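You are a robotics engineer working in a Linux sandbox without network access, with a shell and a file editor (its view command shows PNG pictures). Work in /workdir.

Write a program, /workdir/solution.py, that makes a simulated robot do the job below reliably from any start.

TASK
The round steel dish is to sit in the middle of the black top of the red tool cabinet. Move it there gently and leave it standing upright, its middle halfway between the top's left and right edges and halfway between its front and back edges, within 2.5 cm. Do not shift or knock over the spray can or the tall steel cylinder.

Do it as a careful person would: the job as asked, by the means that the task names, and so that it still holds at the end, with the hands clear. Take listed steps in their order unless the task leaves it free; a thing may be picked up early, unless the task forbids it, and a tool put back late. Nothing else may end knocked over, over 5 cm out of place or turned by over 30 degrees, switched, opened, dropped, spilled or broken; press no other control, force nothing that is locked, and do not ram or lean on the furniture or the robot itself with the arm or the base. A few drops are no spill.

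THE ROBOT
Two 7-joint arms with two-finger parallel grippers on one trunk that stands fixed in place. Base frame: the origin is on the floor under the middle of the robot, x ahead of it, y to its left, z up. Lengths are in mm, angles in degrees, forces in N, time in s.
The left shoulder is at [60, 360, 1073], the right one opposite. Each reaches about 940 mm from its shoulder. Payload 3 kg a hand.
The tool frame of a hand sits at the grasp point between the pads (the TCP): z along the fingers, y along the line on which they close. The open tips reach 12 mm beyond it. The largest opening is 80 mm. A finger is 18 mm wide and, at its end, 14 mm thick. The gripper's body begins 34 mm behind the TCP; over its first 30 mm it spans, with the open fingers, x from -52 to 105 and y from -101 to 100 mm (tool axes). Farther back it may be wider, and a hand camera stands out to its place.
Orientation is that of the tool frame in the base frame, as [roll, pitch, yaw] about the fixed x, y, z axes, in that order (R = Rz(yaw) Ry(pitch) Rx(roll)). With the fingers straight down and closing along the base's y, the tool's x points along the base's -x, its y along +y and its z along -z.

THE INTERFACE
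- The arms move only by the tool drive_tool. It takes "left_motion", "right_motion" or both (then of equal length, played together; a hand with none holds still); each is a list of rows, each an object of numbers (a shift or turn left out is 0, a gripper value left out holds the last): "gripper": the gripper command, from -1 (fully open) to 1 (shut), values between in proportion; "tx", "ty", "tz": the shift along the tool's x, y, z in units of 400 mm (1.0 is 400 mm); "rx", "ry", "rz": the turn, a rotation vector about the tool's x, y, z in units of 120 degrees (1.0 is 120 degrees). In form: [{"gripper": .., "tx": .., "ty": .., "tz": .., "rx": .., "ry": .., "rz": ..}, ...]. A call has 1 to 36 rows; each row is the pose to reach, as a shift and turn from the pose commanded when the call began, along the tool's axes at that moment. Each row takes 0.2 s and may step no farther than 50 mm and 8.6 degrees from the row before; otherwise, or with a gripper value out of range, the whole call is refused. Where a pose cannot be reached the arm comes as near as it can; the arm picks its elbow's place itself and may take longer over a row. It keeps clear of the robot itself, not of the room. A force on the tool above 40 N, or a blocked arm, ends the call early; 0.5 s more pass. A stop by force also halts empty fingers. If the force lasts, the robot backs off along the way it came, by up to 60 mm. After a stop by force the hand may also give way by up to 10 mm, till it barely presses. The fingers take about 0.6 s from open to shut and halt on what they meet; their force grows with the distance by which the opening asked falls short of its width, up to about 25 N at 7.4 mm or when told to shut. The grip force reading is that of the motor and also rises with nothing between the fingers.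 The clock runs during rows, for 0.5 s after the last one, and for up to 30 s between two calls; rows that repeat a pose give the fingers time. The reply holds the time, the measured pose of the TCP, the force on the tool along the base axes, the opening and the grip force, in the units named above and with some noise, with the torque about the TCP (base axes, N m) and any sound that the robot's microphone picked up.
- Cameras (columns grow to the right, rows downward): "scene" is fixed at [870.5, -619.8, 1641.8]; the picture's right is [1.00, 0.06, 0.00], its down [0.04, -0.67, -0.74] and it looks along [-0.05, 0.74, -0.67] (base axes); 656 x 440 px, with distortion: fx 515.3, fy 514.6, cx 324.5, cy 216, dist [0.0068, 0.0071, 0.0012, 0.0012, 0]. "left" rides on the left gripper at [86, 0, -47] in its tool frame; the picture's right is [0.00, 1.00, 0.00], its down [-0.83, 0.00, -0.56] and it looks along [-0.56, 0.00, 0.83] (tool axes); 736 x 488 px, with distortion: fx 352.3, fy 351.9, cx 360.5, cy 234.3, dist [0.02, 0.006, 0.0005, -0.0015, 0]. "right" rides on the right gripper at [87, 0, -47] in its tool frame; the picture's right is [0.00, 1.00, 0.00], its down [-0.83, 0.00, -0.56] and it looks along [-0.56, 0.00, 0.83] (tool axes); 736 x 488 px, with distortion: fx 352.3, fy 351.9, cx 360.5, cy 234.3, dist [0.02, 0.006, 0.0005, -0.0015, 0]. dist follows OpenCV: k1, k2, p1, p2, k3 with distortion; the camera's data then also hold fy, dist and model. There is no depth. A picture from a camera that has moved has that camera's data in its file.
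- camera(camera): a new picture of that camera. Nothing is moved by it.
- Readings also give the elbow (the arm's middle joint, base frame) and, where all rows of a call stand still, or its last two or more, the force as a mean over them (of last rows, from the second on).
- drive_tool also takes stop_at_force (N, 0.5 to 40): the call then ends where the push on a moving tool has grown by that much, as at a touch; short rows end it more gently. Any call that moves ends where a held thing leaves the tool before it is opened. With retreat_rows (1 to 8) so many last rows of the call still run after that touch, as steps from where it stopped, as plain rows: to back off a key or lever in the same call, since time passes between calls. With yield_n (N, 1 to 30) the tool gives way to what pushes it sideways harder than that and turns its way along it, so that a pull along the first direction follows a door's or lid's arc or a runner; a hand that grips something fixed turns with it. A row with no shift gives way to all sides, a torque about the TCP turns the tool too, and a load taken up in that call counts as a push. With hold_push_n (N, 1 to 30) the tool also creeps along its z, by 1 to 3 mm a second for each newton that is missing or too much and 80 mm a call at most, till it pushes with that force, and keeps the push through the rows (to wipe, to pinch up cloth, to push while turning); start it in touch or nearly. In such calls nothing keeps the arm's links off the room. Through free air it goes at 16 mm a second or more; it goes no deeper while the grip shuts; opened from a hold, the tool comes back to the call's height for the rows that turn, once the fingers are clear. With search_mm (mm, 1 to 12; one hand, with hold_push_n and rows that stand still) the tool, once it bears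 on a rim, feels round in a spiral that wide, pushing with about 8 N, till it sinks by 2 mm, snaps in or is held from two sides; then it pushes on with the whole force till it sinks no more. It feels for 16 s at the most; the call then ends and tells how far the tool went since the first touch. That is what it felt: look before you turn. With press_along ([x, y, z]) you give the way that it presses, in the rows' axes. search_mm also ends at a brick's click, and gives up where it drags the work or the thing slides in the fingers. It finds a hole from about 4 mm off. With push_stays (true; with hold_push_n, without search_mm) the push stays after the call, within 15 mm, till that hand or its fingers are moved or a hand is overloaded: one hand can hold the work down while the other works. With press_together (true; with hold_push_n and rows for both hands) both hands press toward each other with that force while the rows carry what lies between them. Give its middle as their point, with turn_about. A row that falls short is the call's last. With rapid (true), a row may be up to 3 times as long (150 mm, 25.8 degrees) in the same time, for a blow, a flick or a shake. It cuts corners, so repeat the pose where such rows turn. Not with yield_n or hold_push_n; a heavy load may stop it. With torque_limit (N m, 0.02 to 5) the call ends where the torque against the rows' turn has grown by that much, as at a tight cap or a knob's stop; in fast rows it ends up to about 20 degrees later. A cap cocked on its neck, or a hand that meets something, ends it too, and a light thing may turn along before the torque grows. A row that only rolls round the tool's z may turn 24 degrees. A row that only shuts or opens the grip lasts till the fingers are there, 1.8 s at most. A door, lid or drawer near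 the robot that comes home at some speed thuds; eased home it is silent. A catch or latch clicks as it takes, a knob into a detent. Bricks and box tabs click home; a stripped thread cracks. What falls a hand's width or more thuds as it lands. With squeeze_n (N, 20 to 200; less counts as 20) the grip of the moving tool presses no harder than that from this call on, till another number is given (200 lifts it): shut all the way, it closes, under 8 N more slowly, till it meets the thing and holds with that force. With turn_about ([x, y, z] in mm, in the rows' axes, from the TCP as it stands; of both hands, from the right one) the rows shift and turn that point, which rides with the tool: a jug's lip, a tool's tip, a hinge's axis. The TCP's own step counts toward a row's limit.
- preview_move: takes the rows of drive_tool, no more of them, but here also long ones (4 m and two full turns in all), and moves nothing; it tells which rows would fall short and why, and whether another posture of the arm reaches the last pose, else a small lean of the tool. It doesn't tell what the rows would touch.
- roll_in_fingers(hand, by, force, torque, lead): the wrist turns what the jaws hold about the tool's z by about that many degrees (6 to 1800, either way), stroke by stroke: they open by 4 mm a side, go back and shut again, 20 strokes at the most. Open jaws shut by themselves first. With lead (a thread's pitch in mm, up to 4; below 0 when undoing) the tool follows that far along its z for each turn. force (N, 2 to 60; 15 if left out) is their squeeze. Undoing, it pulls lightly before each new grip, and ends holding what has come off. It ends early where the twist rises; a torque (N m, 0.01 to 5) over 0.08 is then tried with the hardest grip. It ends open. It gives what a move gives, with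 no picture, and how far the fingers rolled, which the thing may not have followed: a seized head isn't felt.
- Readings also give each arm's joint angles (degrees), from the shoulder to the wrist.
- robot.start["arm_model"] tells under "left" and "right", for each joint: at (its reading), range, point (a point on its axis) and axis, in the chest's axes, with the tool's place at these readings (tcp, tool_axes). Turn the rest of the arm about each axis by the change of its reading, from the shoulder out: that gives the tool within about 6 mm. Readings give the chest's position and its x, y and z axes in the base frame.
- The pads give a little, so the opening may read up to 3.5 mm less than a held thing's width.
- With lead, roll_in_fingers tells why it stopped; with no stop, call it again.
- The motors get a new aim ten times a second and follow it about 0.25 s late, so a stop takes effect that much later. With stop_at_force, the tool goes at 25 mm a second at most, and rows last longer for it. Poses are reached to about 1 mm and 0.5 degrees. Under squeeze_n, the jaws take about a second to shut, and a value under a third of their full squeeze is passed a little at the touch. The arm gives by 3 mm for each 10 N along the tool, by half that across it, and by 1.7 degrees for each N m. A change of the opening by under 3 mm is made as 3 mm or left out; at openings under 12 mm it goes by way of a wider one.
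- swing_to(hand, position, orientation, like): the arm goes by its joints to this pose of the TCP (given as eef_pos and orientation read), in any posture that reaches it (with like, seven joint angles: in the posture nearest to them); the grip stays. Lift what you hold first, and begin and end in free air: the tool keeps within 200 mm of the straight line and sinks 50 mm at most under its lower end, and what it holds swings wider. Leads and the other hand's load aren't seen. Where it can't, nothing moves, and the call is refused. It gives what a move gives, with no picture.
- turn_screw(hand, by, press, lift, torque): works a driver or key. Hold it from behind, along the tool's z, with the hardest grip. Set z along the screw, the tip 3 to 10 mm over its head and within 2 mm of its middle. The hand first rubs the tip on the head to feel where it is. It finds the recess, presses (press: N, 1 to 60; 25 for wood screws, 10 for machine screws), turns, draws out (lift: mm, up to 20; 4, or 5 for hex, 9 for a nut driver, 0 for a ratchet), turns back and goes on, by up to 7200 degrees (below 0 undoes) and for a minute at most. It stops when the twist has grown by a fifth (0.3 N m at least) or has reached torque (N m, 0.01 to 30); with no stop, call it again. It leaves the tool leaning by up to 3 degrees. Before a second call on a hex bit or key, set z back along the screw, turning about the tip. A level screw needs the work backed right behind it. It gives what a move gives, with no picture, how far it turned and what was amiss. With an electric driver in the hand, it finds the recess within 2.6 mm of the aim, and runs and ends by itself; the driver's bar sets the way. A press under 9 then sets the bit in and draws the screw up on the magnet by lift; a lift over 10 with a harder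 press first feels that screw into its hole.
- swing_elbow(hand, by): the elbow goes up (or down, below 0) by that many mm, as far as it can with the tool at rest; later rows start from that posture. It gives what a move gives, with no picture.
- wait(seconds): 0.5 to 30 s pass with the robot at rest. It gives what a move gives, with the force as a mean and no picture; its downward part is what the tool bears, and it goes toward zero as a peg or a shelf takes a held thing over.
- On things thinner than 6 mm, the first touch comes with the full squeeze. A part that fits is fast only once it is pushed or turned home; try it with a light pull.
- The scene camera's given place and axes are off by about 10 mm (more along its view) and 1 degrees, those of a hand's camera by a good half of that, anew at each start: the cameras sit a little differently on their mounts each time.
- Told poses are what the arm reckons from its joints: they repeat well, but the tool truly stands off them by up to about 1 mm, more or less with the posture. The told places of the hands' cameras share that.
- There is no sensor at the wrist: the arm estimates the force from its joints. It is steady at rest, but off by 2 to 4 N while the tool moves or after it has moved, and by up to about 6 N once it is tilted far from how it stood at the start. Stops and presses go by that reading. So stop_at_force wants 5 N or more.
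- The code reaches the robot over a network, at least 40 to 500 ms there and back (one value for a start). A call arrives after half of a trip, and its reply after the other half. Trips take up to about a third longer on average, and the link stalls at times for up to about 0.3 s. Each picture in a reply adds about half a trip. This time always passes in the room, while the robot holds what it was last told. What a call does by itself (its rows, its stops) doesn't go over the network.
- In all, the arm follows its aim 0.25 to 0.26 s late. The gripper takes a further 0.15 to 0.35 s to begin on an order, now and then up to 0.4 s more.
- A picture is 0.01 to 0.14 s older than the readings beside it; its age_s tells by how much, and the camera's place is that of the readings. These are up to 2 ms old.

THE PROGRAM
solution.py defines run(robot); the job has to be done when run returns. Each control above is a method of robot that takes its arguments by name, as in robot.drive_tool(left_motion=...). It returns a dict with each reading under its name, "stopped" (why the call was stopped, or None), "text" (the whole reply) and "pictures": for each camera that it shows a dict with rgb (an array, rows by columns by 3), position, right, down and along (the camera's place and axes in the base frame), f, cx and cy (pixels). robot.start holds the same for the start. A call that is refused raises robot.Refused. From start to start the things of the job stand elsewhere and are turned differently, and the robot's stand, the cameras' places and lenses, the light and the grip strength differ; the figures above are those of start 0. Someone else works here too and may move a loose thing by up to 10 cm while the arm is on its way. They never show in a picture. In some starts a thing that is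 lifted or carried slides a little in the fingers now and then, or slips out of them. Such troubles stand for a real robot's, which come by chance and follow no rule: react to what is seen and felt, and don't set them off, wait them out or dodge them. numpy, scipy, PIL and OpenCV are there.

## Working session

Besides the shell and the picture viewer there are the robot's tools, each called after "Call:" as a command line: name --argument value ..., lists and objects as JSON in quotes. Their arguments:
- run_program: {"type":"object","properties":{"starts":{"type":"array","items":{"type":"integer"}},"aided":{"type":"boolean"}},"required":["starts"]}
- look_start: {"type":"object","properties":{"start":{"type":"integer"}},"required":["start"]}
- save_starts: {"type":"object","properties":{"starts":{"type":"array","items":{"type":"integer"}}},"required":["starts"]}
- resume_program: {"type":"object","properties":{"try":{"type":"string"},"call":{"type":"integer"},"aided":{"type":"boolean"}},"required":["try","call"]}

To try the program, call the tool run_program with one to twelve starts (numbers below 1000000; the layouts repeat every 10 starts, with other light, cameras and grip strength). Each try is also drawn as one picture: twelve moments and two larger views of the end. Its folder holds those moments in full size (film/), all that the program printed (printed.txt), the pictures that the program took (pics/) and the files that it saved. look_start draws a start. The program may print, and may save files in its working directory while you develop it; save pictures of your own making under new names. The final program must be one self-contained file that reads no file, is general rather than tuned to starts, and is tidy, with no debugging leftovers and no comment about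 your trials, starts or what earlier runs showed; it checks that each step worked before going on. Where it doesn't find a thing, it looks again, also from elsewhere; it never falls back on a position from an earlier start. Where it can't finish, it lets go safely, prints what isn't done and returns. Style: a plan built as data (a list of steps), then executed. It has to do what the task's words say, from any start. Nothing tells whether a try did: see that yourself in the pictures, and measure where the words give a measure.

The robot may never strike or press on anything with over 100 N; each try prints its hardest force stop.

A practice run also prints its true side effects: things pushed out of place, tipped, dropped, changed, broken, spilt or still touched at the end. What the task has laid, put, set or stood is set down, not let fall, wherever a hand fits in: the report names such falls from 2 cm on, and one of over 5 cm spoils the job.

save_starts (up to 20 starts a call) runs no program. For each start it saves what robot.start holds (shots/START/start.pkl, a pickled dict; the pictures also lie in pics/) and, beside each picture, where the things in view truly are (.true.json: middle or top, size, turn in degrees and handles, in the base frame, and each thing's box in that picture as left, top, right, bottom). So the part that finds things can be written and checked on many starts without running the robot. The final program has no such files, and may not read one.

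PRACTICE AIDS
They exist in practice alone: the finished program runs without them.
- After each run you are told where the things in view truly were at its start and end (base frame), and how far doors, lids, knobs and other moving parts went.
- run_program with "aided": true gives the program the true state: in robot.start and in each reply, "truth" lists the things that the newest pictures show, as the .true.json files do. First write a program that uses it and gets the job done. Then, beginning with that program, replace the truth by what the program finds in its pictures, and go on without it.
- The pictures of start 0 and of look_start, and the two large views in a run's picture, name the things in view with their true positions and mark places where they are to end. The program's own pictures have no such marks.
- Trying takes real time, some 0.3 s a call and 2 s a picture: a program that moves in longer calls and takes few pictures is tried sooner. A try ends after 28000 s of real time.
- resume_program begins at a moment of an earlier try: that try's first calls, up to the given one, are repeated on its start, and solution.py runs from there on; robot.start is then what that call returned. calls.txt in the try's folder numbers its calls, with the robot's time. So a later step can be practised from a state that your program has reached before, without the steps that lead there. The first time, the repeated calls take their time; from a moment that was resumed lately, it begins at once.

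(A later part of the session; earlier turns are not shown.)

Call:
run_program --starts '[1040,2171,3302,4433,5564,6695,7826,8957,9088,10219]'

```text
start 1040: the program ran to its end; ended at 44 s after 27 calls; force stops 0; side effects: none; picture: runs/008_start1040/film.png
truly, at the start (base frame, mm): steel parts dish middle [826.0, -40.0, 981.0], turned 82.0 degrees; tool cabinet top top [850.0, 100.0, 960.0], turned -90.0 degrees; penetrating oil can middle [1009.0, 33.0, 1041.0], turned -103.0 degrees; bush drift middle [780.0, 299.0, 1017.0], turned 24.0 degrees; press ram middle [800.0, -570.0, 1133.0], slid to -0.0 (shut 0.0, open 45.0)
truly, at the end (base frame, mm): steel parts dish middle [852.0, 103.0, 981.0], turned 82.0 degrees; tool cabinet top top [850.0, 100.0, 960.0], turned -90.0 degrees; penetrating oil can middle [1009.0, 33.0, 1041.0], turned -103.0 degrees; bush drift middle [780.0, 299.0, 1017.0], turned 24.0 degrees
truly, parts that move: press ram slides from 0 (shut) to 45 (open) mm: -0 at the start, -0 to -0 on the way, -0 at the end; top tool cabinet drawer slides from 0 (shut) to 375 (open) mm: 0 at the start, 0 to 0 on the way, 0 at the end; second tool cabinet drawer slides from 0 (shut) to 375 (open) mm: 0 at the start, 0 to 0 on the way, 0 at the end; third tool cabinet drawer slides from 0 (shut) to 375 (open) mm: 0 at the start, 0 to 0 on the way, 0 at the end; fourth tool cabinet drawer slides from 0 (shut) to 375 (open) mm: 0 at the start, 0 to 0 on the way, 0 at the end
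Done: the dish stands 4 mm from the middle of the top.

start 2171: the program ran to its end; ended at 52 s after 27 calls; force stops 0; side effects: none; picture: runs/008_start2171/film.png
truly, at the start (base frame, mm): steel parts dish middle [757.0, 5.0, 981.0], turned -112.0 degrees; tool cabinet top top [800.0, 150.0, 960.0], turned -90.0 degrees; penetrating oil can middle [915.0, -128.0, 1041.0], turned -97.0 degrees; bush drift middle [687.0, 313.0, 1017.0], turned -39.0 degrees; lid middle [915.0, -128.0, 1113.0], turned -97.0 degrees; press ram middle [750.0, -520.0, 1133.0], slid to -0.0 (shut 0.0, open 45.0); top tool cabinet drawer middle [701.0, 150.0, 872.0], slid to 0.0 (shut 0.0, open 375.0)
truly, at the end (base frame, mm): steel parts dish middle [796.0, 149.0, 981.0], turned -110.0 degrees; tool cabinet top top [800.0, 150.0, 960.0], turned -90.0 degrees; penetrating oil can middle [915.0, -128.0, 1041.0], turned -97.0 degrees; bush drift middle [687.0, 313.0, 1017.0], turned -39.0 degrees
truly, parts that move: press ram slides from 0 (shut) to 45 (open) mm: -0 at the start, -0 to -0 on the way, -0 at the end; top tool cabinet drawer slides from 0 (shut) to 375 (open) mm: 0 at the start, 0 to 0 on the way, 0 at the end; second tool cabinet drawer slides from 0 (shut) to 375 (open) mm: 0 at the start, 0 to 0 on the way, 0 at the end; third tool cabinet drawer slides from 0 (shut) to 375 (open) mm: 0 at the start, 0 to 0 on the way, 0 at the end; fourth tool cabinet drawer slides from 0 (shut) to 375 (open) mm: 0 at the start, 0 to 0 on the way, 0 at the end
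Done: the dish stands 3 mm from the middle of the top.

start 3302: the program ran to its end; ended at 67 s after 43 calls; force stops 0; side effects: none; picture: runs/008_start3302/film.png
truly, at the start (base frame, mm): steel parts dish middle [783.0, -14.0, 981.0], turned -1.0 degrees; tool cabinet top top [800.0, 150.0, 960.0], turned -90.0 degrees; penetrating oil can middle [945.0, 82.0, 1041.0], turned -21.0 degrees; bush drift middle [790.0, 448.0, 1017.0], turned 60.0 degrees; press ram middle [750.0, -520.0, 1133.0], slid to -0.0 (shut 0.0, open 45.0); top tool cabinet drawer middle [701.0, 150.0, 872.0], slid to 0.0 (shut 0.0, open 375.0)
truly, at the end (base frame, mm): steel parts dish middle [798.0, 149.0, 981.0], turned -7.0 degrees; tool cabinet top top [800.0, 150.0, 960.0], turned -90.0 degrees; penetrating oil can middle [945.0, 82.0, 1041.0], turned -21.0 degrees; bush drift middle [790.0, 448.0, 1017.0], turned 60.0 degrees
truly, parts that move: press ram slides from 0 (shut) to 45 (open) mm: -0 at the start, -0 to -0 on the way, -0 at the end; top tool cabinet drawer slides from 0 (shut) to 375 (open) mm: 0 at the start, 0 to 0 on the way, 0 at the end; second tool cabinet drawer slides from 0 (shut) to 375 (open) mm: 0 at the start, 0 to 0 on the way, 0 at the end; third tool cabinet drawer slides from 0 (shut) to 375 (open) mm: 0 at the start, 0 to 0 on the way, 0 at the end; fourth tool cabinet drawer slides from 0 (shut) to 375 (open) mm: 0 at the start, 0 to 0 on the way, 0 at the end
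Could not check the scene from near: the dish stands 71 mm from where it was
Done: the dish stands 2 mm from the middle of the top.

start 4433: the program ran to its end; ended at 47 s after 27 calls; force stops 0; side effects: none; picture: runs/008_start4433/film.png
truly, at the start (base frame, mm): steel parts dish middle [658.0, -28.0, 981.0], turned 147.0 degrees; tool cabinet top top [800.0, 200.0, 960.0], turned -90.0 degrees; penetrating oil can middle [982.0, 59.0, 1041.0], turned -66.0 degrees; bush drift middle [877.0, 451.0, 1017.0], turned 135.0 degrees; press ram middle [750.0, -470.0, 1133.0], slid to -0.0 (shut 0.0, open 45.0); top tool cabinet drawer middle [701.0, 200.0, 872.0], slid to 0.0 (shut 0.0, open 375.0)
truly, at the end (base frame, mm): steel parts dish middle [798.0, 195.0, 981.0], turned 142.0 degrees; tool cabinet top top [800.0, 200.0, 960.0], turned -90.0 degrees; penetrating oil can middle [982.0, 59.0, 1041.0], turned -66.0 degrees; bush drift middle [877.0, 451.0, 1017.0], turned 135.0 degrees
truly, parts that move: press ram slides from 0 (shut) to 45 (open) mm: -0 at the start, -0 to -0 on the way, -0 at the end; top tool cabinet drawer slides from 0 (shut) to 375 (open) mm: 0 at the start, 0 to 0 on the way, 0 at the end; second tool cabinet drawer slides from 0 (shut) to 375 (open) mm: 0 at the start, 0 to 0 on the way, 0 at the end; sun gear bush slides from 0 (shut) to 15 (open) mm: 0 at the start, 0 to 0 on the way, 0 at the end; third tool cabinet drawer slides from 0 (shut) to 375 (open) mm: 0 at the start, 0 to 0 on the way, 0 at the end; fourth tool cabinet drawer slides from 0 (shut) to 375 (open) mm: 0 at the start, 0 to 0 on the way, 0 at the end
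Done: the dish stands 4 mm from the middle of the top.

start 5564: the program ran to its end; ended at 43 s after 27 calls; force stops 0; side effects: none; picture: runs/008_start5564/film.png
truly, at the start (base frame, mm): steel parts dish middle [663.0, 31.0, 981.0], turned 162.0 degrees; tool cabinet top top [800.0, 100.0, 960.0], turned -90.0 degrees; penetrating oil can middle [946.0, -112.0, 1041.0], turned -34.0 degrees; bush drift middle [733.0, 302.0, 1017.0], turned 158.0 degrees; press ram middle [750.0, -570.0, 1133.0], slid to -0.0 (shut 0.0, open 45.0); lid middle [946.0, -112.0, 1113.0], turned -34.0 degrees; slotted anvil middle [752.0, -570.0, 941.0], turned to 0.0 degrees (shut 0.0, open 360.0)
truly, at the end (base frame, mm): steel parts dish middle [797.0, 103.0, 981.0], turned 163.0 degrees; tool cabinet top top [800.0, 100.0, 960.0], turned -90.0 degrees; penetrating oil can middle [946.0, -112.0, 1041.0], turned -34.0 degrees; bush drift middle [733.0, 302.0, 1017.0], turned 158.0 degrees
truly, parts that move: press ram slides from 0 (shut) to 45 (open) mm: -0 at the start, -0 to -0 on the way, -0 at the end; slotted anvil turns from 0 (shut) to 360 (open) degrees: 0 at the start, 0 to 0 on the way, 0 at the end; top tool cabinet drawer slides from 0 (shut) to 375 (open) mm: 0 at the start, 0 to 0 on the way, 0 at the end; second tool cabinet drawer slides from 0 (shut) to 375 (open) mm: 0 at the start, 0 to 0 on the way, 0 at the end; third tool cabinet drawer slides from 0 (shut) to 375 (open) mm: 0 at the start, 0 to 0 on the way, 0 at the end; fourth tool cabinet drawer slides from 0 (shut) to 375 (open) mm: 0 at the start, 0 to 0 on the way, 0 at the end
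Done: the dish stands 6 mm from the middle of the top.

start 6695: the program ran to its end; ended at 47 s after 27 calls; force stops 0; side effects: none; picture: runs/008_start6695/film.png
truly, at the start (base frame, mm): steel parts dish middle [722.0, 8.0, 981.0], turned -165.0 degrees; tool cabinet top top [850.0, 150.0, 960.0], turned -90.0 degrees; penetrating oil can middle [967.0, -28.0, 1041.0], turned -160.0 degrees; bush drift middle [674.0, 320.0, 1017.0], turned 54.0 degrees; press ram middle [800.0, -520.0, 1133.0], slid to -0.0 (shut 0.0, open 45.0); lid middle [967.0, -28.0, 1113.0], turned -160.0 degrees
truly, at the end (base frame, mm): steel parts dish middle [846.0, 138.0, 981.0], turned -163.0 degrees; tool cabinet top top [850.0, 150.0, 960.0], turned -90.0 degrees; penetrating oil can middle [967.0, -28.0, 1041.0], turned -160.0 degrees; bush drift middle [674.0, 320.0, 1017.0], turned 54.0 degrees
truly, parts that move: press ram slides from 0 (shut) to 45 (open) mm: -0 at the start, -0 to -0 on the way, -0 at the end; top tool cabinet drawer slides from 0 (shut) to 375 (open) mm: 0 at the start, 0 to 0 on the way, 0 at the end; second tool cabinet drawer slides from 0 (shut) to 375 (open) mm: 0 at the start, 0 to 0 on the way, 0 at the end; third tool cabinet drawer slides from 0 (shut) to 375 (open) mm: 0 at the start, 0 to 0 on the way, 0 at the end; fourth tool cabinet drawer slides from 0 (shut) to 375 (open) mm: 0 at the start, 0 to 0 on the way, 0 at the end
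Could not carry the dish: the dish has left the fingers
Done: the dish stands 12 mm from the middle of the top.

start 7826: the program ran to its end; ended at 44 s after 27 calls; force stops 0; side effects: none; picture: runs/008_start7826/film.png
truly, at the start (base frame, mm): steel parts dish middle [721.0, 177.0, 981.0], turned 92.0 degrees; tool cabinet top top [800.0, 150.0, 960.0], turned -90.0 degrees; penetrating oil can middle [931.0, 205.0, 1041.0], turned 178.0 degrees; bush drift middle [656.0, 374.0, 1017.0], turned -177.0 degrees; press ram middle [750.0, -520.0, 1133.0], slid to -0.0 (shut 0.0, open 45.0)
truly, at the end (base frame, mm): steel parts dish middle [800.0, 153.0, 981.0], turned 99.0 degrees; tool cabinet top top [800.0, 150.0, 960.0], turned -90.0 degrees; penetrating oil can middle [931.0, 205.0, 1041.0], turned 178.0 degrees; bush drift middle [656.0, 374.0, 1017.0], turned -177.0 degrees
truly, parts that move: press ram slides from 0 (shut) to 45 (open) mm: -0 at the start, -0 to -0 on the way, -0 at the end; top tool cabinet drawer slides from 0 (shut) to 375 (open) mm: 0 at the start, 0 to 0 on the way, 0 at the end; second tool cabinet drawer slides from 0 (shut) to 375 (open) mm: 0 at the start, 0 to 0 on the way, 0 at the end; third tool cabinet drawer slides from 0 (shut) to 375 (open) mm: 0 at the start, 0 to 0 on the way, 0 at the end; fourth tool cabinet drawer slides from 0 (shut) to 375 (open) mm: 0 at the start, 0 to 0 on the way, 0 at the end
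Done: the dish stands 6 mm from the middle of the top.

start 8957: the program ran to its end; ended at 45 s after 27 calls; force stops 0; side effects: none; picture: runs/008_start8957/film.png
truly, at the start (base frame, mm): steel parts dish middle [769.0, -11.0, 981.0], turned 65.0 degrees; tool cabinet top top [850.0, 200.0, 960.0], turned -90.0 degrees; penetrating oil can middle [929.0, -28.0, 1041.0], turned -44.0 degrees; bush drift middle [868.0, 372.0, 1017.0], turned -57.0 degrees; lid middle [929.0, -28.0, 1113.0], turned -44.0 degrees; press ram middle [800.0, -470.0, 1133.0], slid to -0.0 (shut 0.0, open 45.0); slotted anvil middle [802.0, -470.0, 941.0], turned to 0.0 degrees (shut 0.0, open 360.0)
truly, at the end (base frame, mm): steel parts dish middle [846.0, 203.0, 981.0], turned 70.0 degrees; tool cabinet top top [850.0, 200.0, 960.0], turned -90.0 degrees; penetrating oil can middle [929.0, -28.0, 1041.0], turned -44.0 degrees; bush drift middle [868.0, 372.0, 1017.0], turned -57.0 degrees
truly, parts that move: press ram slides from 0 (shut) to 45 (open) mm: -0 at the start, -0 to -0 on the way, -0 at the end; slotted anvil turns from 0 (shut) to 360 (open) degrees: 0 at the start, 0 to 0 on the way, 0 at the end; top tool cabinet drawer slides from 0 (shut) to 375 (open) mm: 0 at the start, 0 to 0 on the way, 0 at the end; second tool cabinet drawer slides from 0 (shut) to 375 (open) mm: 0 at the start, 0 to 0 on the way, 0 at the end; third tool cabinet drawer slides from 0 (shut) to 375 (open) mm: 0 at the start, 0 to 0 on the way, 0 at the end; fourth tool cabinet drawer slides from 0 (shut) to 375 (open) mm: 0 at the start, 0 to 0 on the way, 0 at the end
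Done: the dish stands 6 mm from the middle of the top.

start 9088: the program ran to its end; ended at 119 s after 65 calls; force stops 0; side effects: none; picture: runs/008_start9088/film.png
truly, at the start (base frame, mm): steel parts dish middle [816.0, 40.0, 981.0], turned -39.0 degrees; tool cabinet top top [850.0, 200.0, 960.0], turned -90.0 degrees; penetrating oil can middle [1036.0, 164.0, 1041.0], turned 47.0 degrees; bush drift middle [731.0, 366.0, 1017.0], turned 21.0 degrees; top tool cabinet drawer middle [751.0, 200.0, 872.0], slid to 0.0 (shut 0.0, open 375.0); press ram middle [800.0, -470.0, 1133.0], slid to -0.0 (shut 0.0, open 45.0)
truly, at the end (base frame, mm): steel parts dish middle [851.0, 200.0, 981.0], turned -32.0 degrees; tool cabinet top top [850.0, 200.0, 960.0], turned -90.0 degrees; penetrating oil can middle [1036.0, 164.0, 1041.0], turned 47.0 degrees; bush drift middle [731.0, 366.0, 1017.0], turned 21.0 degrees
truly, parts that move: top tool cabinet drawer slides from 0 (shut) to 375 (open) mm: 0 at the start, 0 to 0 on the way, 0 at the end; press ram slides from 0 (shut) to 45 (open) mm: -0 at the start, -0 to -0 on the way, -0 at the end; second tool cabinet drawer slides from 0 (shut) to 375 (open) mm: 0 at the start, 0 to 0 on the way, 0 at the end; third tool cabinet drawer slides from 0 (shut) to 375 (open) mm: 0 at the start, 0 to 0 on the way, 0 at the end; fourth tool cabinet drawer slides from 0 (shut) to 375 (open) mm: 0 at the start, 0 to 0 on the way, 0 at the end
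Could not check the scene from near: the dish stands 72 mm from where it was
Could not carry the dish: stopped in row 9 (left hand): the held thing left the tool; the commanded pose is now the measured one
Done: the dish stands 3 mm from the middle of the top.

start 10219: the program ran to its end; ended at 53 s after 27 calls; force stops 0; side effects: none; picture: runs/008_start10219/film.png
truly, at the start (base frame, mm): steel parts dish middle [807.0, -46.0, 981.0], turned -72.0 degrees; tool cabinet top top [800.0, 150.0, 960.0], turned -90.0 degrees; penetrating oil can middle [978.0, -8.0, 1041.0], turned -104.0 degrees; bush drift middle [604.0, 366.0, 1017.0], turned -62.0 degrees; top tool cabinet drawer middle [701.0, 150.0, 872.0], slid to 0.0 (shut 0.0, open 375.0); lid middle [978.0, -8.0, 1113.0], turned -104.0 degrees
truly, at the end (base frame, mm): steel parts dish middle [802.0, 148.0, 981.0], turned -72.0 degrees; tool cabinet top top [800.0, 150.0, 960.0], turned -90.0 degrees; penetrating oil can middle [978.0, -8.0, 1041.0], turned -104.0 degrees; bush drift middle [604.0, 366.0, 1017.0], turned -62.0 degrees
truly, parts that move: top tool cabinet drawer slides from 0 (shut) to 375 (open) mm: 0 at the start, 0 to 0 on the way, 0 at the end; press ram slides from 0 (shut) to 45 (open) mm: -0 at the start, -0 to -0 on the way, -0 at the end; second tool cabinet drawer slides from 0 (shut) to 375 (open) mm: 0 at the start, 0 to 0 on the way, 0 at the end; third tool cabinet drawer slides from 0 (shut) to 375 (open) mm: 0 at the start, 0 to 0 on the way, 0 at the end; fourth tool cabinet drawer slides from 0 (shut) to 375 (open) mm: 0 at the start, 0 to 0 on the way, 0 at the end
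Done: the dish stands 4 mm from the middle of the top.
```

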